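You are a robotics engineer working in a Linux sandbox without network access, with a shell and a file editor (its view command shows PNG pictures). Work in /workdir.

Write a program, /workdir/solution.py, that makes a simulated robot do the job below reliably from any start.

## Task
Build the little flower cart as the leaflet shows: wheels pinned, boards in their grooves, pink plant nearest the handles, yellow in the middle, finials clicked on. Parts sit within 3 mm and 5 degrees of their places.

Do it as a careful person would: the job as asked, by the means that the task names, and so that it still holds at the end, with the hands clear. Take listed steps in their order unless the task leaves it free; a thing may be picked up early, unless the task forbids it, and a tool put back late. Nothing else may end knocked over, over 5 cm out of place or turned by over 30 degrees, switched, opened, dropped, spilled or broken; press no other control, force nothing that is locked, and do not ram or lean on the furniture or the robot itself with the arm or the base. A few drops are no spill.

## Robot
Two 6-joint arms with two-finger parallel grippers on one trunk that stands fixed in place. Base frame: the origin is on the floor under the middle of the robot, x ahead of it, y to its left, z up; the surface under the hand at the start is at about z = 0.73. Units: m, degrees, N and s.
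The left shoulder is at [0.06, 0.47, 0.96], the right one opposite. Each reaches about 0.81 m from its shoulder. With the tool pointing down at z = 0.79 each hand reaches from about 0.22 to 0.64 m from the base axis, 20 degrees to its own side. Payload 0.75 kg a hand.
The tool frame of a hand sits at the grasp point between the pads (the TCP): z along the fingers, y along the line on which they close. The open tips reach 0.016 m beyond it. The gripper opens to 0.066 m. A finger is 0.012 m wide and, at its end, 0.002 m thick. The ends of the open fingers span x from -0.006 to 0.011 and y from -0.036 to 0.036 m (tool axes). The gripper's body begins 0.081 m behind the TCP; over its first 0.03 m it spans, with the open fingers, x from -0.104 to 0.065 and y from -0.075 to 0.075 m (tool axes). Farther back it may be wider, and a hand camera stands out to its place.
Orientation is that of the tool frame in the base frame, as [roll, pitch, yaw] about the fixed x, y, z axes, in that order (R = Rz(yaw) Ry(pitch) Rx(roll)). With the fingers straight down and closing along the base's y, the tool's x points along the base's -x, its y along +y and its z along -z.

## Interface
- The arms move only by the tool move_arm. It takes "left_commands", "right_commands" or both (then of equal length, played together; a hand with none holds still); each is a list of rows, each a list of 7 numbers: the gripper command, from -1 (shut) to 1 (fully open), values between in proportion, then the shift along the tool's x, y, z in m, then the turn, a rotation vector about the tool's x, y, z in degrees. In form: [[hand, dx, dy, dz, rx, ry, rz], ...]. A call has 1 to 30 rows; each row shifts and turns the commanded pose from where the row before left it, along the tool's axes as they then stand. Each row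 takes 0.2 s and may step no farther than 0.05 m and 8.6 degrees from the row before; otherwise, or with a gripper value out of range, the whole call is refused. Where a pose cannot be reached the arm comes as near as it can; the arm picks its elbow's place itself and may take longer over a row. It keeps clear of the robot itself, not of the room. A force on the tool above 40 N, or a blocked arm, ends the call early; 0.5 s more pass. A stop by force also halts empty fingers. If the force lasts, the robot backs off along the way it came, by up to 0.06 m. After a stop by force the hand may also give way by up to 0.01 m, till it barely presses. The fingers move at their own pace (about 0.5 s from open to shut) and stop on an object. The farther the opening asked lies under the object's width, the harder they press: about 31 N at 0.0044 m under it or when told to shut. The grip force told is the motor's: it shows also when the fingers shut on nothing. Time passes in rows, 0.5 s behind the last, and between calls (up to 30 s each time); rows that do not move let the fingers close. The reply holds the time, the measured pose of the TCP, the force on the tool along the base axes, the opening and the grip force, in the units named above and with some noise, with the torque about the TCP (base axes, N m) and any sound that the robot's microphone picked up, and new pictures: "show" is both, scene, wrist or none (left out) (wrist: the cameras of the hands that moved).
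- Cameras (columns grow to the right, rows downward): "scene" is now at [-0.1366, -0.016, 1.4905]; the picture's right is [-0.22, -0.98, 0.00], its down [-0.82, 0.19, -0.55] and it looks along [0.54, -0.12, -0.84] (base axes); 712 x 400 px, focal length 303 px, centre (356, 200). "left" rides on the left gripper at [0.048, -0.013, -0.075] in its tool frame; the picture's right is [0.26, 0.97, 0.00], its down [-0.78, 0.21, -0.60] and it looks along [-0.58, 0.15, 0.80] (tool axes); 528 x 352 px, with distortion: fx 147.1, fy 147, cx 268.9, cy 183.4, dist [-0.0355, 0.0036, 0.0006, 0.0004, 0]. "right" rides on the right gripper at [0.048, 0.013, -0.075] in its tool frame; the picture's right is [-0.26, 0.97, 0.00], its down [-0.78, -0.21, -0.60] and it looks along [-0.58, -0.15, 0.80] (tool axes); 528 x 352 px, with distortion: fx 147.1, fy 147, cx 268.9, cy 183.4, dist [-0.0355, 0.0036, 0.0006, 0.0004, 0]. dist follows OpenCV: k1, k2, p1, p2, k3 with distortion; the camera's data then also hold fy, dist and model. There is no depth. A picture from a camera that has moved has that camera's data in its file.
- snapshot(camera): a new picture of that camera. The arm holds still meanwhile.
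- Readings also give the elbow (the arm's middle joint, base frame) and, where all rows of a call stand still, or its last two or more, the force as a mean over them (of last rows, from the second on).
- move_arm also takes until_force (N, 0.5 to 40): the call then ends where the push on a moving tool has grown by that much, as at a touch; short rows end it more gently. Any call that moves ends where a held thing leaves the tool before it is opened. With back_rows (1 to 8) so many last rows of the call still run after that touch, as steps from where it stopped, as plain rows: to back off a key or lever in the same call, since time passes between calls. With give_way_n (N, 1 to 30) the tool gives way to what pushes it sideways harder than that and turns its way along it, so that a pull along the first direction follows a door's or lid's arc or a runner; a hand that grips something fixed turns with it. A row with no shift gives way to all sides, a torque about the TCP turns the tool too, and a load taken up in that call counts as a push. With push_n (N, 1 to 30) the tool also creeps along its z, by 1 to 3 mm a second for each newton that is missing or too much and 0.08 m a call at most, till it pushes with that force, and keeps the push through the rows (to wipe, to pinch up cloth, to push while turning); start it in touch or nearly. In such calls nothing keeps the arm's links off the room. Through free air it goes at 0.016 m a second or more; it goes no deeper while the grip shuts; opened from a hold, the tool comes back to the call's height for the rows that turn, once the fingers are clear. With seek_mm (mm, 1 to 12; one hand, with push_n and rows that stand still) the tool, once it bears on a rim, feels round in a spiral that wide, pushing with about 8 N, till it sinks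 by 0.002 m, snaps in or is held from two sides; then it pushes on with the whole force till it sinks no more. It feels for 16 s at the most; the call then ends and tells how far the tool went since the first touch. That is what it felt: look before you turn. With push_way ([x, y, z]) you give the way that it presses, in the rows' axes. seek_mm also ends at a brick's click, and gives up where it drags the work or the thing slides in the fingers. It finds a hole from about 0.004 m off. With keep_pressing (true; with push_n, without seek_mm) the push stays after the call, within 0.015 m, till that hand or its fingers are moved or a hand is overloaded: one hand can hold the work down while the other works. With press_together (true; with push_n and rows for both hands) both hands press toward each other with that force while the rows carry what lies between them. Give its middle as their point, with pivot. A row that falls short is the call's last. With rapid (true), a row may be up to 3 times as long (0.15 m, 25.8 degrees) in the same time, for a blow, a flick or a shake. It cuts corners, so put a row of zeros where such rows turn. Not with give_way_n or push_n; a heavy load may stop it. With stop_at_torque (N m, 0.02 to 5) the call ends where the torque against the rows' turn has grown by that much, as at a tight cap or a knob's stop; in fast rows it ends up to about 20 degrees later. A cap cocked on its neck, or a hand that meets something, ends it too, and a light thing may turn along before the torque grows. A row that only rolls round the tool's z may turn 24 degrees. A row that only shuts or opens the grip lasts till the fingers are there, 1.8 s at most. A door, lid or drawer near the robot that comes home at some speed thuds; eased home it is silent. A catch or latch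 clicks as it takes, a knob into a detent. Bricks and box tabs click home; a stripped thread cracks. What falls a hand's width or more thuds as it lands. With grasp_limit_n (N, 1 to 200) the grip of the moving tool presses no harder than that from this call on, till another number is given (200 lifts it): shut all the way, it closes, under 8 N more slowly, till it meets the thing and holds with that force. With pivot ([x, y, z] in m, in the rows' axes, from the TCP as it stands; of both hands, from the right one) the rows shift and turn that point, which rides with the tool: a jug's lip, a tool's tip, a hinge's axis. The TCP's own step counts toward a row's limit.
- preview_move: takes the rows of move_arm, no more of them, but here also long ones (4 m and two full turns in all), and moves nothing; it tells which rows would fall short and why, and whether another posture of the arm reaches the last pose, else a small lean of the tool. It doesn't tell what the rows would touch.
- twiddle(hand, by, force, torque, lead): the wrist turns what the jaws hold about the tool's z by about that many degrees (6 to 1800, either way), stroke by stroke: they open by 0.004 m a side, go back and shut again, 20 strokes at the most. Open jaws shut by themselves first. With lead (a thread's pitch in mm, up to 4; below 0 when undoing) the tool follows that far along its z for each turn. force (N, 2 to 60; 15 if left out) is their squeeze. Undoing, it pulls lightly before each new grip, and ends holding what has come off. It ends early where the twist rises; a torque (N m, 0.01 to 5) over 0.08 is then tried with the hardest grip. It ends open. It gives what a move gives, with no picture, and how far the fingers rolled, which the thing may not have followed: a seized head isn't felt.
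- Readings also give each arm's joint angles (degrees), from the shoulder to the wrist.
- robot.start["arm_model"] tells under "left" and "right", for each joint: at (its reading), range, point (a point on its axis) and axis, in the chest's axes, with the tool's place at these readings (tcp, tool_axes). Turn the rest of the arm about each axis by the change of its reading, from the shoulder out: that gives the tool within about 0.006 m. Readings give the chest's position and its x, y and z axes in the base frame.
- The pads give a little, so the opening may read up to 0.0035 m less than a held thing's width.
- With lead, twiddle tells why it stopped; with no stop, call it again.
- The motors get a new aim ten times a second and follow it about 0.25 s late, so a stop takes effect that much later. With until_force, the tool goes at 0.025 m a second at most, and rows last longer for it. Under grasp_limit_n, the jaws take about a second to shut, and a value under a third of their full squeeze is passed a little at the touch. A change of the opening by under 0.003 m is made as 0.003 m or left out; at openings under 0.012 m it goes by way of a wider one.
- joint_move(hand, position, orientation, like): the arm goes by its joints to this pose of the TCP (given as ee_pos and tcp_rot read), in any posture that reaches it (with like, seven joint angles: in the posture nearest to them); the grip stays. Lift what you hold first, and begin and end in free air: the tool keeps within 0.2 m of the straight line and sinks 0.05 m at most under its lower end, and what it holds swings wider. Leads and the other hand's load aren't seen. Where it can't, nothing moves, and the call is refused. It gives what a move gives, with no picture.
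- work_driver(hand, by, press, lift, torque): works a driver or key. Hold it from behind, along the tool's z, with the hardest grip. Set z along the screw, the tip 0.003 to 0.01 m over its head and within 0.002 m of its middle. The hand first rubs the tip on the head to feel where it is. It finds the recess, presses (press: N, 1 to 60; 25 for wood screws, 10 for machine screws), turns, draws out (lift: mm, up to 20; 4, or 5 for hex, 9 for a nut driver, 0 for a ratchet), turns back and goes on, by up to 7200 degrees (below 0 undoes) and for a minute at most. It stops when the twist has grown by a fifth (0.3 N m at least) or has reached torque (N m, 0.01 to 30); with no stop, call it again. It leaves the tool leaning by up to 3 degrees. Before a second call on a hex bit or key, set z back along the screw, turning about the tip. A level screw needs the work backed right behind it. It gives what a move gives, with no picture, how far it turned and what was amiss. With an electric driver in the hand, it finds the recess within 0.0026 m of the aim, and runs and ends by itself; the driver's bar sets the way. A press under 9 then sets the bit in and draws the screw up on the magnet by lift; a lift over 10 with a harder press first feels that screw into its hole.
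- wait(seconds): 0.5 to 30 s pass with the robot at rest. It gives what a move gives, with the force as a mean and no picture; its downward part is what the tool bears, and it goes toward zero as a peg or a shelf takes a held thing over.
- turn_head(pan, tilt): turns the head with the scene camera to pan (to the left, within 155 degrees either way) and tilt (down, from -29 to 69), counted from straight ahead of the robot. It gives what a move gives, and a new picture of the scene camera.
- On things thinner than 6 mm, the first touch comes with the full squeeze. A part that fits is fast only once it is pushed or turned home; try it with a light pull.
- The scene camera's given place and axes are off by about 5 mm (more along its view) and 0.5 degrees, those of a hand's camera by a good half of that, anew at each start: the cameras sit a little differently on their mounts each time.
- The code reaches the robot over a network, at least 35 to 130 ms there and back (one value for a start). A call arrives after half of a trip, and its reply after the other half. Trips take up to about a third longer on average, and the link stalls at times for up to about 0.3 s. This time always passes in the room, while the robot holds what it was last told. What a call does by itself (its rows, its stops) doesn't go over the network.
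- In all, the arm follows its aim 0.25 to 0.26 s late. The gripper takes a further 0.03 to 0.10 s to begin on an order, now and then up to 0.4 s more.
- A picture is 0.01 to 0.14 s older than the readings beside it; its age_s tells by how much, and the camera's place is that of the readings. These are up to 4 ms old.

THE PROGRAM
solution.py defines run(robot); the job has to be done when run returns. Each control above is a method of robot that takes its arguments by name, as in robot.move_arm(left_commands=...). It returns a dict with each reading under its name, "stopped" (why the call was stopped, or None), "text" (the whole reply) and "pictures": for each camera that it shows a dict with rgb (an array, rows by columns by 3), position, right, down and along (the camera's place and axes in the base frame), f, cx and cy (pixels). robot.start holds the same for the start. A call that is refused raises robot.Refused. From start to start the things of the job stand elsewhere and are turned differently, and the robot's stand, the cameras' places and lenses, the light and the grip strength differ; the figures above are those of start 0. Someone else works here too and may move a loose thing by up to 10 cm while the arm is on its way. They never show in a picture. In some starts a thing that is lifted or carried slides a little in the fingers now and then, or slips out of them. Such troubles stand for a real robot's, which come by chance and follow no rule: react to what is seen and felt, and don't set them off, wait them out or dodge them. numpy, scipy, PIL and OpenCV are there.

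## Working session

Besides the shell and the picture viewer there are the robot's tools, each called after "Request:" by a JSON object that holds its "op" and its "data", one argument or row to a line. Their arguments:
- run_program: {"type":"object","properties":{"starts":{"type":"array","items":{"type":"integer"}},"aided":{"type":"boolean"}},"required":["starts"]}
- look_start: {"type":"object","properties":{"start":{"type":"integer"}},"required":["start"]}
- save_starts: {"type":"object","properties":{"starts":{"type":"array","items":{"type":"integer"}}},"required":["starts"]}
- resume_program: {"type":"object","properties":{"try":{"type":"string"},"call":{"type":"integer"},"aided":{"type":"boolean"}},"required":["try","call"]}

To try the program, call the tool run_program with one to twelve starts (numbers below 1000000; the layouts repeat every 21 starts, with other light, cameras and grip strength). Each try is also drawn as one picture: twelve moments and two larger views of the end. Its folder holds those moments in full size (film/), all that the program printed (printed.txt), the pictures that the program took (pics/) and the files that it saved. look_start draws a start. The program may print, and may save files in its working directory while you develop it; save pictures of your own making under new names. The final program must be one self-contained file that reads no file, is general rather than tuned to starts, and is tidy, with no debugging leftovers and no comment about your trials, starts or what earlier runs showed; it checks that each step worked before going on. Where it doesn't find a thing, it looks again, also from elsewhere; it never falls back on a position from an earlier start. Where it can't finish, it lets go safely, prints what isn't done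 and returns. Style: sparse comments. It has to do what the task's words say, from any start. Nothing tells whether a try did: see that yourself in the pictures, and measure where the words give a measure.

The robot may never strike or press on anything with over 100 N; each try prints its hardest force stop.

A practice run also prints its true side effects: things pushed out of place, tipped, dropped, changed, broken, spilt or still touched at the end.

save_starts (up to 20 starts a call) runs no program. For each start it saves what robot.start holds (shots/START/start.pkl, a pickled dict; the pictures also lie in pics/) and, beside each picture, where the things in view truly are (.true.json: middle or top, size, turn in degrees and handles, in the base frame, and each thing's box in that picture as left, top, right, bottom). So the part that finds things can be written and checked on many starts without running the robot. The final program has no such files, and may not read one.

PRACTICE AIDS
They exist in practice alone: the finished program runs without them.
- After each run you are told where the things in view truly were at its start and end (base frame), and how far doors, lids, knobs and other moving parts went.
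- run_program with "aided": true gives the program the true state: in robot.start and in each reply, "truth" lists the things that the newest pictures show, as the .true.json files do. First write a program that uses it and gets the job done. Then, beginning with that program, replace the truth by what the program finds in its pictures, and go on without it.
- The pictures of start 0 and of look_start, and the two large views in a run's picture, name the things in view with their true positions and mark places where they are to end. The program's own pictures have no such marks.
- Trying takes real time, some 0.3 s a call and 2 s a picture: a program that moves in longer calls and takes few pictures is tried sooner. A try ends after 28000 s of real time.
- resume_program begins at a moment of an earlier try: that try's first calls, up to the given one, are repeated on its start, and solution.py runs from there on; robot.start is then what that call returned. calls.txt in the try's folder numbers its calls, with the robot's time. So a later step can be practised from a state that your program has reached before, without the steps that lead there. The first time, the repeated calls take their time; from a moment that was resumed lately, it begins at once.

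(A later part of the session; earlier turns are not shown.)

Request:
{"op": "run_program", "data": {
  "starts": [158,159,160,161,162,164,165,166,167,168,169,171]
}}

```text
start 158: the program ran to its end; ended at 2145 s after 1612 calls; force stops 0; side effects: none; picture: runs/053_start158/film.png
truly, at the start (base frame, m): cart chassis middle [0.509, 0.03, 0.777], turned -89.0 degrees; side board middle [0.471, 0.286, 0.755], turned -82.0 degrees; side board middle [0.52, 0.293, 0.755], turned -82.0 degrees; tail board middle [0.57, 0.3, 0.755], turned -82.0 degrees; cart wheel middle [0.558, -0.206, 0.782], turned -87.0 degrees; linch pin middle [0.478, -0.161, 0.736], turned -179.0 degrees; canopy pole middle [0.565, -0.315, 0.813], turned -87.0 degrees; cart wheel middle [0.618, -0.202, 0.782], turned -87.0 degrees; canopy pole middle [0.625, -0.312, 0.813], turned -87.0 degrees; striped canopy middle [0.67, 0.185, 0.754], turned -90.0 degrees; pink potted plant middle [0.361, 0.029, 0.766], turned -98.0 degrees; yellow potted plant middle [0.381, -0.165, 0.766], turned 118.0 degrees; purple potted plant middle [0.421, -0.374, 0.766], turned -39.0 degrees; ball finial middle [0.343, 0.25, 0.739], turned -165.0 degrees; ball finial middle [0.563, 0.486, 0.739], turned 113.0 degrees; wheel rack middle [0.591, -0.249, 0.743], turned -87.0 degrees
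truly, at the end (base frame, m): cart chassis middle [0.357, 0.021, 0.777], turned -91.0 degrees; side board middle [0.314, 0.001, 0.805], turned -91.0 degrees; side board middle [0.398, 0.0, 0.805], turned -91.0 degrees; tail board middle [0.357, 0.09, 0.805], turned -1.0 degrees; cart wheel middle [0.418, -0.041, 0.768], turned -91.0 degrees; linch pin middle [0.437, -0.041, 0.774], turned -47.0 degrees; canopy pole middle [0.355, -0.109, 0.863], turned -60.0 degrees; cart wheel middle [0.295, -0.04, 0.768], turned -91.0 degrees; linch pin middle [0.276, -0.039, 0.774], turned -42.0 degrees; striped canopy middle [0.357, 0.0, 0.907], turned -91.0 degrees; pink potted plant middle [0.357, 0.054, 0.822], turned -111.0 degrees; yellow potted plant middle [0.356, 0.001, 0.822], turned 90.0 degrees; purple potted plant middle [0.356, -0.053, 0.822], turned 49.0 degrees; ball finial middle [0.359, 0.109, 0.944], turned 100.0 degrees; ball finial middle [0.355, -0.109, 0.944], turned 137.0 degrees; flower dish middle [0.475, -0.55, 0.738], turned -90.0 degrees
Trouble with fitting a linch pin: the linch pin is not where it was
Trouble with fitting a linch pin: right arm: stopped (right hand): the held thing left the tool; the commanded pose is now the measured one
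The flower cart is built.

start 159: the program ran to its end; ended at 2008 s after 1604 calls; force stops 0; side effects: none; picture: runs/053_start159/film.png
truly, at the start (base frame, m): cart chassis middle [0.523, 0.074, 0.777], turned 10.0 degrees; side board middle [0.439, 0.323, 0.755], turned -79.0 degrees; side board middle [0.488, 0.333, 0.755], turned -79.0 degrees; tail board middle [0.537, 0.342, 0.755], turned -79.0 degrees; cart wheel middle [0.568, -0.127, 0.782], turned -123.0 degrees; linch pin middle [0.535, -0.177, 0.756], turned -123.0 degrees; canopy pole middle [0.509, -0.22, 0.813], turned -123.0 degrees; cart wheel middle [0.618, -0.159, 0.782], turned -123.0 degrees; canopy pole middle [0.559, -0.252, 0.813], turned -123.0 degrees; striped canopy middle [0.732, 0.336, 0.754], turned 17.0 degrees; pink potted plant middle [0.495, -0.329, 0.766], turned 5.0 degrees; yellow potted plant middle [0.387, -0.268, 0.766], turned 22.0 degrees; purple potted plant middle [0.427, -0.17, 0.766], turned 59.0 degrees; ball finial middle [0.299, 0.383, 0.739], turned -133.0 degrees; drip pan middle [0.45, -0.795, 0.736], turned -90.0 degrees; candelabra foot middle [0.505, -0.665, 0.789], turned -90.0 degrees
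truly, at the end (base frame, m): cart chassis middle [0.348, 0.021, 0.777], turned -91.0 degrees; side board middle [0.306, 0.0, 0.805], turned -91.0 degrees; side board middle [0.39, -0.001, 0.805], turned -91.0 degrees; cart wheel middle [0.41, -0.041, 0.768], turned -91.0 degrees; linch pin middle [0.267, -0.039, 0.774], turned -34.0 degrees; canopy pole middle [0.346, -0.109, 0.863], turned -99.0 degrees; cart wheel middle [0.285, -0.039, 0.769], turned -91.0 degrees; linch pin middle [0.428, -0.042, 0.774], turned 55.0 degrees; striped canopy middle [0.348, 0.0, 0.907], turned -91.0 degrees; pink potted plant middle [0.349, 0.054, 0.822], turned 15.0 degrees; yellow potted plant middle [0.347, -0.001, 0.822], turned -7.0 degrees; purple potted plant middle [0.347, -0.053, 0.822], turned 58.0 degrees; ball finial middle [0.349, 0.109, 0.944], turned 162.0 degrees; ball finial middle [0.346, -0.109, 0.944], turned 61.0 degrees; flower dish middle [0.475, -0.5, 0.738], turned -90.0 degrees; candelabra foot middle [0.505, -0.665, 0.789], turned -90.0 degrees
Trouble with fitting a linch pin: the linch pin is not where it was
Trouble with fitting a canopy: left arm: stopped in row 13 (left hand): the held thing left the tool; the commanded pose is now the measured one
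The flower cart is built.

start 160: the program ran to its end; ended at 2079 s after 1618 calls; force stops 0; side effects: none; picture: runs/053_start160/film.png
truly, at the start (base frame, m): cart chassis middle [0.507, 0.027, 0.777], turned -93.0 degrees; side board middle [0.413, 0.337, 0.755], turned -84.0 degrees; side board middle [0.463, 0.343, 0.755], turned -84.0 degrees; tail board middle [0.513, 0.348, 0.755], turned -84.0 degrees; cart wheel middle [0.551, -0.244, 0.782], turned -91.0 degrees; linch pin middle [0.479, -0.224, 0.736], turned 42.0 degrees; canopy pole middle [0.55, -0.354, 0.813], turned -91.0 degrees; cart wheel middle [0.611, -0.244, 0.782], turned -91.0 degrees; canopy pole middle [0.61, -0.354, 0.813], turned -91.0 degrees; striped canopy middle [0.67, 0.185, 0.754], turned -90.0 degrees; pink potted plant middle [0.336, -0.142, 0.766], turned 46.0 degrees; yellow potted plant middle [0.387, -0.298, 0.766], turned -12.0 degrees; purple potted plant middle [0.401, -0.214, 0.766], turned -178.0 degrees; ball finial middle [0.383, 0.114, 0.739], turned -83.0 degrees; board rack middle [0.463, 0.343, 0.739], turned -84.0 degrees; wheel rack middle [0.58, -0.289, 0.743], turned -91.0 degrees
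truly, at the end (base frame, m): cart chassis middle [0.353, 0.028, 0.777], turned -89.0 degrees; side board middle [0.312, 0.006, 0.805], turned -89.0 degrees; side board middle [0.396, 0.008, 0.805], turned -89.0 degrees; cart wheel middle [0.416, -0.032, 0.768], turned -89.0 degrees; linch pin middle [0.435, -0.032, 0.774], turned -174.0 degrees; canopy pole middle [0.356, -0.103, 0.863], turned -52.0 degrees; cart wheel middle [0.293, -0.034, 0.769], turned -89.0 degrees; striped canopy middle [0.354, 0.006, 0.907], turned -89.0 degrees; pink potted plant middle [0.353, 0.06, 0.822], turned 8.0 degrees; yellow potted plant middle [0.354, 0.006, 0.822], turned -47.0 degrees; purple potted plant middle [0.355, -0.046, 0.822], turned -126.0 degrees; ball finial middle [0.351, 0.116, 0.944], turned 169.0 degrees; ball finial middle [0.356, -0.103, 0.944], turned 141.0 degrees; flower dish middle [0.475, -0.55, 0.738], turned -90.0 degrees; leaflet middle [0.423, 0.791, 0.863], turned 180.0 degrees; column sleeve middle [0.545, -0.435, 0.757], turned -90.0 degrees
The flower cart is built.

start 161: the program ran to its end; ended at 2887 s after 2070 calls; force stops 0; side effects: none; picture: runs/053_start161/film.png
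truly, at the start (base frame, m): cart chassis middle [0.515, 0.026, 0.777], turned -90.0 degrees; side board middle [0.442, 0.334, 0.755], turned -108.0 degrees; side board middle [0.49, 0.319, 0.755], turned -108.0 degrees; tail board middle [0.537, 0.304, 0.755], turned -108.0 degrees; cart wheel middle [0.53, -0.217, 0.782], turned -94.0 degrees; linch pin middle [0.388, -0.18, 0.736], turned -177.0 degrees; canopy pole middle [0.522, -0.327, 0.813], turned -94.0 degrees; cart wheel middle [0.589, -0.221, 0.782], turned -94.0 degrees; canopy pole middle [0.582, -0.33, 0.813], turned -94.0 degrees; striped canopy middle [0.67, 0.185, 0.754], turned -90.0 degrees; pink potted plant middle [0.324, 0.011, 0.766], turned -64.0 degrees; yellow potted plant middle [0.387, -0.434, 0.766], turned 176.0 degrees; purple potted plant middle [0.336, -0.115, 0.766], turned -62.0 degrees; ball finial middle [0.639, 0.515, 0.739], turned -143.0 degrees; ball finial middle [0.321, 0.089, 0.739], turned 133.0 degrees; board rack middle [0.49, 0.319, 0.739], turned -108.0 degrees
truly, at the end (base frame, m): cart chassis middle [0.358, 0.03, 0.777], turned -90.0 degrees; side board middle [0.316, 0.009, 0.805], turned -90.0 degrees; side board middle [0.4, 0.009, 0.805], turned -90.0 degrees; tail board middle [0.358, 0.099, 0.805], turned 1.0 degrees; cart wheel middle [0.42, -0.031, 0.768], turned -90.0 degrees; linch pin middle [0.278, -0.032, 0.774], turned -96.0 degrees; canopy pole middle [0.359, -0.1, 0.863], turned -58.0 degrees; cart wheel middle [0.297, -0.031, 0.768], turned -90.0 degrees; linch pin middle [0.44, -0.03, 0.774], turned -104.0 degrees; striped canopy middle [0.358, 0.009, 0.907], turned -90.0 degrees; pink potted plant middle [0.358, 0.062, 0.822], turned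 -69.0 degrees; yellow potted plant middle [0.358, 0.009, 0.822], turned -77.0 degrees; purple potted plant middle [0.358, -0.044, 0.822], turned -32.0 degrees; ball finial middle [0.359, -0.1, 0.944], turned -175.0 degrees; ball finial middle [0.358, 0.118, 0.944], turned 107.0 degrees; flower dish middle [0.475, -0.55, 0.738], turned -90.0 degrees
Trouble with fitting a linch pin: missed the linch pin
Trouble with fitting a linch pin: the linch pin is not where it was
Trouble with fitting a linch pin: the pink plant is not where it was
The flower cart is built.

start 162: the program ran to its end; ended at 2102 s after 1665 calls; force stops 0; side effects: none; picture: runs/053_start162/film.png
truly, at the start (base frame, m): cart chassis middle [0.513, 0.014, 0.777], turned -91.0 degrees; side board middle [0.449, 0.309, 0.755], turned -84.0 degrees; side board middle [0.499, 0.315, 0.755], turned -84.0 degrees; tail board middle [0.548, 0.321, 0.755], turned -84.0 degrees; cart wheel middle [0.512, -0.202, 0.782], turned -84.0 degrees; linch pin middle [0.518, -0.262, 0.756], turned -84.0 degrees; canopy pole middle [0.524, -0.311, 0.813], turned -84.0 degrees; cart wheel middle [0.571, -0.195, 0.782], turned -84.0 degrees; linch pin middle [0.642, -0.158, 0.736], turned -135.0 degrees; canopy pole middle [0.583, -0.305, 0.813], turned -84.0 degrees; striped canopy middle [0.67, 0.185, 0.754], turned -90.0 degrees; pink potted plant middle [0.341, 0.012, 0.766], turned -152.0 degrees; yellow potted plant middle [0.39, -0.381, 0.766], turned -94.0 degrees; purple potted plant middle [0.328, -0.092, 0.766], turned 134.0 degrees; ball finial middle [0.374, 0.121, 0.739], turned -113.0 degrees; ball finial middle [0.368, 0.434, 0.739], turned -96.0 degrees
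truly, at the end (base frame, m): cart chassis middle [0.354, 0.025, 0.777], turned -89.0 degrees; side board middle [0.313, 0.003, 0.805], turned -89.0 degrees; side board middle [0.397, 0.005, 0.805], turned -89.0 degrees; cart wheel middle [0.417, -0.035, 0.768], turned -89.0 degrees; canopy pole middle [0.356, -0.105, 0.863], turned -52.0 degrees; cart wheel middle [0.294, -0.037, 0.769], turned -89.0 degrees; linch pin middle [0.436, -0.035, 0.774], turned -95.0 degrees; striped canopy middle [0.355, 0.004, 0.907], turned -89.0 degrees; pink potted plant middle [0.353, 0.057, 0.822], turned -160.0 degrees; yellow potted plant middle [0.354, 0.004, 0.822], turned -123.0 degrees; purple potted plant middle [0.356, -0.049, 0.822], turned 144.0 degrees; ball finial middle [0.356, -0.105, 0.944], turned 105.0 degrees; ball finial middle [0.354, 0.113, 0.944], turned 155.0 degrees; flower dish middle [0.475, -0.55, 0.738], turned -90.0 degrees; leaflet middle [0.423, 0.791, 0.863], turned 180.0 degrees; column sleeve middle [0.545, -0.435, 0.757], turned -90.0 degrees
The flower cart is built.

start 164: the program ran to its end; ended at 1969 s after 1522 calls; force stops 0; side effects: none; picture: runs/053_start164/film.png
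truly, at the start (base frame, m): cart chassis middle [0.515, 0.026, 0.777], turned -90.0 degrees; side board middle [0.354, 0.279, 0.755], turned -75.0 degrees; side board middle [0.402, 0.292, 0.755], turned -75.0 degrees; tail board middle [0.45, 0.305, 0.755], turned -75.0 degrees; cart wheel middle [0.561, -0.249, 0.782], turned -88.0 degrees; linch pin middle [0.563, -0.309, 0.756], turned -88.0 degrees; canopy pole middle [0.565, -0.359, 0.813], turned -88.0 degrees; cart wheel middle [0.621, -0.246, 0.782], turned -88.0 degrees; canopy pole middle [0.625, -0.356, 0.813], turned -88.0 degrees; striped canopy middle [0.67, 0.185, 0.754], turned -90.0 degrees; pink potted plant middle [0.277, -0.147, 0.766], turned 115.0 degrees; yellow potted plant middle [0.467, -0.41, 0.766], turned 118.0 degrees; purple potted plant middle [0.472, -0.169, 0.766], turned 88.0 degrees; ball finial middle [0.539, 0.284, 0.739], turned -127.0 degrees; board rack middle [0.402, 0.292, 0.739], turned -75.0 degrees; wheel rack middle [0.592, -0.293, 0.743], turned -88.0 degrees
truly, at the end (base frame, m): cart chassis middle [0.358, 0.018, 0.777], turned -88.0 degrees; side board middle [0.316, -0.005, 0.805], turned -88.0 degrees; side board middle [0.4, -0.002, 0.805], turned -88.0 degrees; cart wheel middle [0.421, -0.042, 0.768], turned -88.0 degrees; canopy pole middle [0.361, -0.112, 0.863], turned -53.0 degrees; cart wheel middle [0.297, -0.045, 0.768], turned -88.0 degrees; linch pin middle [0.44, -0.041, 0.774], turned 92.0 degrees; striped canopy middle [0.358, -0.003, 0.907], turned -88.0 degrees; pink potted plant middle [0.357, 0.05, 0.822], turned 59.0 degrees; yellow potted plant middle [0.358, -0.003, 0.822], turned 116.0 degrees; purple potted plant middle [0.359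, -0.056, 0.822], turned 98.0 degrees; ball finial middle [0.355, 0.106, 0.944], turned 161.0 degrees; ball finial middle [0.361, -0.112, 0.944], turned 109.0 degrees; flower dish middle [0.475, -0.55, 0.738], turned -90.0 degrees; leaflet middle [0.422, 0.791, 0.863], turned -180.0 degrees; column sleeve middle [0.545, -0.435, 0.757], turned -90.0 degrees
The flower cart is built.

start 165: the program ran to its end; ended at 1862 s after 1483 calls; force stops 0; side effects: none; picture: runs/053_start165/film.png
truly, at the start (base frame, m): cart chassis middle [0.394, 0.005, 0.777], turned -96.0 degrees; side board middle [0.435, 0.279, 0.755], turned -92.0 degrees; side board middle [0.485, 0.277, 0.755], turned -92.0 degrees; tail board middle [0.535, 0.275, 0.755], turned -92.0 degrees; cart wheel middle [0.56, -0.189, 0.782], turned -58.0 degrees; canopy pole middle [0.617, -0.282, 0.813], turned -58.0 degrees; cart wheel middle [0.611, -0.157, 0.782], turned -58.0 degrees; canopy pole middle [0.668, -0.251, 0.813], turned -58.0 degrees; striped canopy middle [0.681, 0.393, 0.754], turned 73.0 degrees; pink potted plant middle [0.427, -0.217, 0.766], turned 169.0 degrees; yellow potted plant middle [0.348, -0.337, 0.766], turned 77.0 degrees; purple potted plant middle [0.475, -0.367, 0.766], turned 169.0 degrees; ball finial middle [0.529, 0.482, 0.739], turned -98.0 degrees; ball finial middle [0.367, 0.188, 0.739], turned -161.0 degrees; board rack middle [0.485, 0.277, 0.739], turned -92.0 degrees
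truly, at the end (base frame, m): cart chassis middle [0.346, 0.018, 0.777], turned -89.0 degrees; side board middle [0.305, -0.004, 0.805], turned -89.0 degrees; side board middle [0.389, -0.003, 0.805], turned -89.0 degrees; tail board middle [0.345, 0.087, 0.805], turned 1.0 degrees; cart wheel middle [0.41, -0.042, 0.769], turned 91.0 degrees; linch pin middle [0.267, -0.045, 0.774], turned -59.0 degrees; canopy pole middle [0.349, -0.112, 0.863], turned -28.0 degrees; cart wheel middle [0.284, -0.045, 0.768], turned 91.0 degrees; linch pin middle [0.428, -0.042, 0.774], turned 93.0 degrees; striped canopy middle [0.346, -0.003, 0.907], turned -89.0 degrees; pink potted plant middle [0.346, 0.05, 0.822], turned 157.0 degrees; yellow potted plant middle [0.346, -0.003, 0.822], turned 166.0 degrees; purple potted plant middle [0.348, -0.056, 0.822], turned 170.0 degrees; ball finial middle [0.349, -0.112, 0.944], turned 54.0 degrees; ball finial middle [0.345, 0.106, 0.944], turned 150.0 degrees; flower dish middle [0.475, -0.55, 0.738], turned -90.0 degrees
The flower cart is built.

start 166: the program ran to its end; ended at 6568 s after 3855 calls; force stops 0; side effects: none; picture: runs/053_start166/film.png
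truly, at the start (base frame, m): cart chassis middle [0.411, 0.082, 0.777], turned 33.0 degrees; side board middle [0.423, 0.367, 0.755], turned -99.0 degrees; side board middle [0.473, 0.359, 0.755], turned -99.0 degrees; tail board middle [0.522, 0.351, 0.755], turned -99.0 degrees; cart wheel middle [0.548, -0.211, 0.782], turned -93.0 degrees; canopy pole middle [0.541, -0.32, 0.813], turned -93.0 degrees; cart wheel middle [0.608, -0.214, 0.782], turned -93.0 degrees; canopy pole middle [0.601, -0.324, 0.813], turned -93.0 degrees; striped canopy middle [0.67, 0.185, 0.754], turned -90.0 degrees; pink potted plant middle [0.341, -0.248, 0.766], turned -172.0 degrees; yellow potted plant middle [0.345, -0.313, 0.766], turned 88.0 degrees; purple potted plant middle [0.378, -0.156, 0.766], turned 85.0 degrees; wheel rack middle [0.575, -0.257, 0.743], turned -93.0 degrees
truly, at the end (base frame, m): cart chassis middle [0.354, 0.031, 0.777], turned -84.0 degrees; side board middle [0.423, 0.367, 0.755], turned -99.0 degrees; side board middle [0.473, 0.359, 0.755], turned -99.0 degrees; tail board middle [0.522, 0.351, 0.755], turned -99.0 degrees; cart wheel middle [0.422, -0.022, 0.768], turned -84.0 degrees; linch pin middle [0.28, -0.038, 0.774], turned -123.0 degrees; canopy pole middle [0.5, -0.312, 0.813], turned -95.0 degrees; cart wheel middle [0.299, -0.036, 0.768], turned -84.0 degrees; linch pin middle [0.332, -0.238, 0.736], turned -50.0 degrees; canopy pole middle [0.56, -0.316, 0.813], turned -94.0 degrees; striped canopy middle [0.67, 0.185, 0.754], turned -90.0 degrees; pink potted plant middle [0.235, 0.063, 0.766], turned -93.0 degrees; yellow potted plant middle [0.345, -0.312, 0.766], turned 88.0 degrees; purple potted plant middle [0.255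, -0.198, 0.766], turned 125.0 degrees; flower dish middle [0.475, -0.55, 0.738], turned -90.0 degrees; leaflet middle [0.423, 0.791, 0.863], turned 180.0 degrees
Trouble with bringing the chassis within reach: the chassis is not where it was
Trouble with fitting a linch pin: the right arm cannot reach so far
Trouble with fitting a linch pin: no good hold on the linch pin
Trouble with fitting a linch pin: the linch pin is not where it was
Not done: fitting a linch pin, fitting a tail board, fitting a side board, fitting a side board, fitting a pink plant, fitting a yellow plant, fitting a purple plant, fitting a pole, fitting a pole, fitting a canopy, fitting a finial, fitting a finial, clicking the finials on, putting the wheel rack back, the last check

start 167: the program ran to its end; ended at 2672 s after 1871 calls; force stops 0; side effects: none; picture: runs/053_start167/film.png
truly, at the start (base frame, m): cart chassis middle [0.412, 0.07, 0.777], turned -113.0 degrees; side board middle [0.39, 0.352, 0.755], turned -81.0 degrees; side board middle [0.439, 0.36, 0.755], turned -81.0 degrees; tail board middle [0.489, 0.367, 0.755], turned -81.0 degrees; cart wheel middle [0.555, -0.2, 0.782], turned -90.0 degrees; linch pin middle [0.438, -0.186, 0.736], turned 126.0 degrees; canopy pole middle [0.555, -0.31, 0.813], turned -90.0 degrees; cart wheel middle [0.615, -0.2, 0.782], turned -90.0 degrees; canopy pole middle [0.615, -0.31, 0.813], turned -90.0 degrees; striped canopy middle [0.651, 0.159, 0.754], turned -81.0 degrees; pink potted plant middle [0.375, -0.154, 0.766], turned -75.0 degrees; yellow potted plant middle [0.415, -0.278, 0.766], turned 90.0 degrees; purple potted plant middle [0.386, -0.382, 0.766], turned -15.0 degrees
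truly, at the end (base frame, m): cart chassis middle [0.352, 0.024, 0.777], turned -91.0 degrees; side board middle [0.31, 0.004, 0.805], turned -91.0 degrees; side board middle [0.394, 0.004, 0.805], turned -91.0 degrees; tail board middle [0.353, 0.093, 0.805], turned 0.0 degrees; cart wheel middle [0.413, -0.037, 0.768], turned -91.0 degrees; linch pin middle [0.27, -0.036, 0.774], turned -158.0 degrees; canopy pole middle [0.351, -0.105, 0.863], turned -59.0 degrees; cart wheel middle [0.29, -0.036, 0.768], turned -91.0 degrees; linch pin middle [0.432, -0.038, 0.774], turned -130.0 degrees; striped canopy middle [0.352, 0.004, 0.907], turned -91.0 degrees; pink potted plant middle [0.353, 0.057, 0.822], turned -99.0 degrees; yellow potted plant middle [0.351, 0.003, 0.822], turned 69.0 degrees; purple potted plant middle [0.352, -0.049, 0.822], turned -43.0 degrees; ball finial middle [0.354, 0.113, 0.944], turned 144.0 degrees; ball finial middle [0.351, -0.106, 0.944], turned 134.0 degrees; flower dish middle [0.475, -0.55, 0.738], turned -90.0 degrees
Trouble with fitting a linch pin: the linch pin is not where it was
Trouble with fitting a linch pin: missed the linch pin
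The flower cart is built.

start 168: the program ran to its end; ended at 1944 s after 1609 calls; force stops 0; side effects: none; picture: runs/053_start168/film.png
truly, at the start (base frame, m): cart chassis middle [0.443, 0.02, 0.777], turned 89.0 degrees; side board middle [0.423, 0.309, 0.755], turned -87.0 degrees; side board middle [0.473, 0.312, 0.755], turned -87.0 degrees; tail board middle [0.523, 0.315, 0.755], turned -87.0 degrees; cart wheel middle [0.552, -0.227, 0.782], turned -88.0 degrees; linch pin middle [0.554, -0.287, 0.756], turned -88.0 degrees; canopy pole middle [0.556, -0.337, 0.813], turned -88.0 degrees; cart wheel middle [0.612, -0.224, 0.782], turned -88.0 degrees; canopy pole middle [0.616, -0.334, 0.813], turned -88.0 degrees; striped canopy middle [0.625, 0.213, 0.754], turned -93.0 degrees; pink potted plant middle [0.468, -0.198, 0.766], turned -85.0 degrees; yellow potted plant middle [0.32, -0.331, 0.766], turned -66.0 degrees; purple potted plant middle [0.36, -0.244, 0.766], turned 62.0 degrees; ball finial middle [0.597, 0.478, 0.739], turned -61.0 degrees; ball finial middle [0.607, 0.045, 0.739], turned 159.0 degrees; wheel rack middle [0.584, -0.27, 0.743], turned -88.0 degrees
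truly, at the end (base frame, m): cart chassis middle [0.346, 0.021, 0.777], turned -90.0 degrees; side board middle [0.304, 0.001, 0.805], turned -90.0 degrees; side board middle [0.389, 0.0, 0.805], turned -90.0 degrees; tail board middle [0.346, 0.09, 0.805], turned 0.0 degrees; cart wheel middle [0.408, -0.04, 0.768], turned -90.0 degrees; linch pin middle [0.266, -0.039, 0.774], turned -60.0 degrees; canopy pole middle [0.346, -0.109, 0.863], turned -52.0 degrees; cart wheel middle [0.285, -0.04, 0.769], turned -90.0 degrees; linch pin middle [0.427, -0.04, 0.774], turned 108.0 degrees; striped canopy middle [0.347, 0.0, 0.907], turned -90.0 degrees; pink potted plant middle [0.347, 0.054, 0.822], turned 80.0 degrees; yellow potted plant middle [0.346, -0.001, 0.822], turned -112.0 degrees; purple potted plant middle [0.346, -0.052, 0.822], turned 129.0 degrees; ball finial middle [0.347, 0.109, 0.944], turned -137.0 degrees; ball finial middle [0.347, -0.11, 0.944], turned 139.0 degrees; flower dish middle [0.475, -0.55, 0.738], turned -90.0 degrees
Trouble with fitting a pink plant: right arm: stopped in row 5 (right hand): the held thing left the tool; the commanded pose is now the measured one
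The flower cart is built.

start 169: the program ran to its end; ended at 2027 s after 1553 calls; force stops 0; side effects: none; picture: runs/053_start169/film.png
truly, at the start (base frame, m): cart chassis middle [0.512, 0.028, 0.777], turned -90.0 degrees; side board middle [0.473, 0.294, 0.755], turned -88.0 degrees; side board middle [0.523, 0.296, 0.755], turned -88.0 degrees; tail board middle [0.573, 0.298, 0.755], turned -88.0 degrees; cart wheel middle [0.606, -0.206, 0.782], turned -112.0 degrees; canopy pole middle [0.565, -0.308, 0.813], turned -112.0 degrees; cart wheel middle [0.662, -0.228, 0.782], turned -112.0 degrees; canopy pole middle [0.621, -0.33, 0.813], turned -112.0 degrees; striped canopy middle [0.67, 0.185, 0.754], turned -90.0 degrees; pink potted plant middle [0.362, -0.104, 0.766], turned 44.0 degrees; yellow potted plant middle [0.32, -0.336, 0.766], turned 90.0 degrees; purple potted plant middle [0.324, -0.193, 0.766], turned -1.0 degrees; ball finial middle [0.388, 0.384, 0.739], turned 123.0 degrees; ball finial middle [0.649, 0.417, 0.739], turned -56.0 degrees; board rack middle [0.523, 0.296, 0.739], turned -88.0 degrees; drip pan middle [0.45, -0.845, 0.736], turned -90.0 degrees
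truly, at the end (base frame, m): cart chassis middle [0.35, 0.025, 0.777], turned -90.0 degrees; side board middle [0.307, 0.005, 0.805], turned -90.0 degrees; side board middle [0.392, 0.004, 0.805], turned -90.0 degrees; tail board middle [0.35, 0.094, 0.805], turned 0.0 degrees; cart wheel middle [0.411, -0.035, 0.768], turned -90.0 degrees; linch pin middle [0.269, -0.035, 0.774], turned -58.0 degrees; canopy pole middle [0.349, -0.105, 0.863], turned -82.0 degrees; cart wheel middle [0.287, -0.035, 0.769], turned -90.0 degrees; linch pin middle [0.43, -0.035, 0.774], turned 93.0 degrees; striped canopy middle [0.349, 0.004, 0.907], turned -90.0 degrees; pink potted plant middle [0.349, 0.057, 0.822], turned 53.0 degrees; yellow potted plant middle [0.35, 0.004, 0.822], turned 39.0 degrees; purple potted plant middle [0.349, -0.048, 0.822], turned -51.0 degrees; ball finial middle [0.349, 0.113, 0.944], turned 167.0 degrees; ball finial middle [0.349, -0.105, 0.944], turned 103.0 degrees; flower dish middle [0.475, -0.55, 0.738], turned -90.0 degrees
The flower cart is built.

start 171: the program ran to its end; ended at 2590 s after 1934 calls; force stops 0; side effects: none; picture: runs/053_start171/film.png
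truly, at the start (base frame, m): cart chassis middle [0.363, 0.062, 0.777], turned 80.0 degrees; side board middle [0.346, 0.33, 0.755], turned -82.0 degrees; side board middle [0.395, 0.337, 0.755], turned -82.0 degrees; tail board middle [0.445, 0.344, 0.755], turned -82.0 degrees; cart wheel middle [0.621, -0.067, 0.782], turned -91.0 degrees; canopy pole middle [0.618, -0.177, 0.813], turned -91.0 degrees; cart wheel middle [0.681, -0.068, 0.782], turned -91.0 degrees; linch pin middle [0.515, -0.28, 0.736], turned -179.0 degrees; canopy pole middle [0.678, -0.178, 0.813], turned -91.0 degrees; striped canopy middle [0.591, 0.26, 0.754], turned -104.0 degrees; pink potted plant middle [0.474, -0.136, 0.766], turned 13.0 degrees; yellow potted plant middle [0.386, -0.362, 0.766], turned -170.0 degrees; purple potted plant middle [0.443, -0.217, 0.766], turned -78.0 degrees; ball finial middle [0.506, 0.491, 0.739], turned 143.0 degrees; ball finial middle [0.523, -0.013, 0.739], turned 106.0 degrees; board rack middle [0.395, 0.337, 0.739], turned -82.0 degrees
truly, at the end (base frame, m): cart chassis middle [0.353, 0.02, 0.777], turned -91.0 degrees; side board middle [0.31, 0.001, 0.805], turned -91.0 degrees; side board middle [0.394, -0.001, 0.805], turned -91.0 degrees; tail board middle [0.353, 0.089, 0.805], turned -1.0 degrees; cart wheel middle [0.414, -0.041, 0.768], turned 89.0 degrees; linch pin middle [0.271, -0.04, 0.774], turned 4.0 degrees; canopy pole middle [0.351, -0.109, 0.863], turned -83.0 degrees; cart wheel middle [0.29, -0.039, 0.768], turned -91.0 degrees; linch pin middle [0.433, -0.041, 0.774], turned -85.0 degrees; striped canopy middle [0.353, -0.001, 0.907], turned -91.0 degrees; pink potted plant middle [0.353, 0.053, 0.822],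 turned 22.0 degrees; yellow potted plant middle [0.353, 0.0, 0.822], turned -74.0 degrees; purple potted plant middle [0.352, -0.053, 0.822], turned -34.0 degrees; ball finial middle [0.354, 0.108, 0.944], turned 105.0 degrees; ball finial middle [0.351, -0.109, 0.944], turned 123.0 degrees; flower dish middle [0.475, -0.55, 0.738], turned -90.0 degrees
Trouble with fitting a wheel: right arm: stopped (right hand): the held thing left the tool; the commanded pose is now the measured one
Trouble with fitting a yellow plant: the canopy is not where it was
The flower cart is built.
```

```bash
cd /workdir; cmp solution.py solution_run053.py && echo same; cat dev/meas.py; head -c 600 /tmp/e50.txt; echo; cat dev/ends.py; ls runs/053_start160
```

```text
same
"""meas.py FILE : end truth (start: code x y z yaw; ...) against the leaflet's places"""
import sys,numpy as np
HOME={'s':[(0,42,805),(0,-42,805)],'t':[(-90,0,805)],'w':[(40,62.2,769),(40,-62.2,769)],'n':[(40,80.8,774),(40,-80.8,774)],
'o':[(109,0,863),(-109,0,863)],'y':[(0,0,907)],'P':[(-53,0,822)],'Y':[(0,0,822)],'U':[(53,0,822)],'f':[(109,0,944),(-109,0,944)]}
for line in open(sys.argv[1]):
    n,rest=line.split(':'); items=[i.split() for i in rest.split(';')]
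    c=np.array(items[0][1:],float); a=np.radians(c[3]); R=np.array([[np.cos(a),-np.sin(a)],[np.sin(a),np.cos(a)]])
    o=c[:2]+R[:,0]*20.7; worst=(0,''); turn=0
    for k,*v in items[1:]:
        v=np.array(v,float); p=np.r_[R.T@(v[:2]-o),v[2]]
        worst=max(worst,(min(np.linalg.norm(p-h) for h in HOME[k]),k))
        if len(v)>3: turn=max(turn,abs((v[3]-c[3]+45)%90-45))
    print(n,'listed',len(items)-1,'worst %.1f mm (%s)'%worst,'turn %.0f deg'%turn)
135: c 348 24 777 -89; s 307 3 805 -89; s 391 3 805 -89; w 411 -36 768 -89; n 268 -38 774; o 350 -106 863; w 288 -38 768 -89; n 430 -36 774; y 349 3 907 -89; P 348 57 822; Y 348 2 822; U 349 -50 822; f 348 113 944; f 350 -106 944
136: c 350 25 777 -89; s 309 4 805 -89; s 393 5 805 -89; w 414 -34 768 -89; o 353 -105 863; w 291 -37 769 -89; n 433 -34 774; y 350 4 907 -89; P 349 57 822; Y 351 4 822; U 352 -49 822; f 348 112 944; f 353 -105 944
137: c 352 21 777 -90; s 311 -1 805 -90; s 395 0 805 -90; t 352 90 805 0; w 415 -40 768 -90; n 434 -39 774; o 353 -109 863; w 291 -40 769 -90; o 352 109 86
"""ends.py RUN a b : the last two hand pictures of each try"""
import sys,glob,numpy as np
from PIL import Image, ImageDraw
run,a,b=sys.argv[1],int(sys.argv[2]),int(sys.argv[3])
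tiles=[]
for n in range(a,b+1):
    fs=sorted([f for f in glob.glob(f'/workdir/runs/{run}_start{n}/pics/*') if not f.endswith('json') and 'scene' not in f],key=lambda f:int(f.split('/')[-1].split('_')[0]))[-2:]
    for f in fs:
        im=Image.open(f).convert('RGB').rotate(180); w,h=im.size
        im=im.crop((w//2-130,h//2-130,w//2+130,h//2+80)).resize((520,420),Image.BICUBIC)
        arr=np.asarray(im)/255.; im=Image.fromarray((arr**0.7*255).astype(np.uint8))
        ImageDraw.Draw(im).text((4,4),f'{n} {f.split("/")[-1]}',fill=(255,255,0)); tiles.append(im)
W=4; M=Image.new('RGB',(520*W,420*((len(tiles)+W-1)//W)))
for i,t in enumerate(tiles): M.paste(t,(520*(i%W),420*(i//W)))
M.save('/workdir/pics/a.png')
calls.txt
film
film.png
pics
printed.txt
solution.py
```

View /workdir/runs/053_start166/film.png

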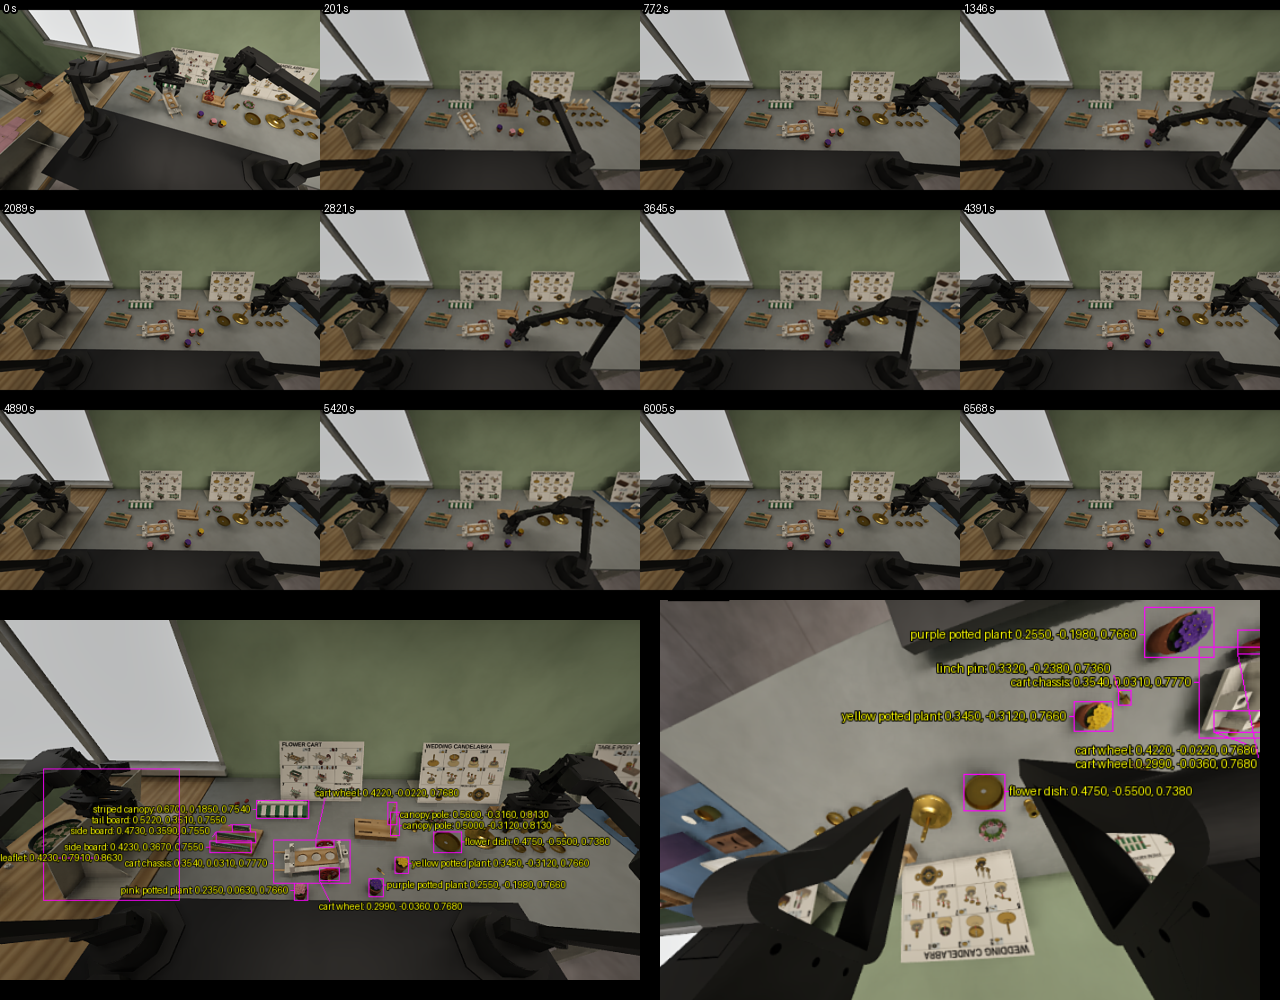

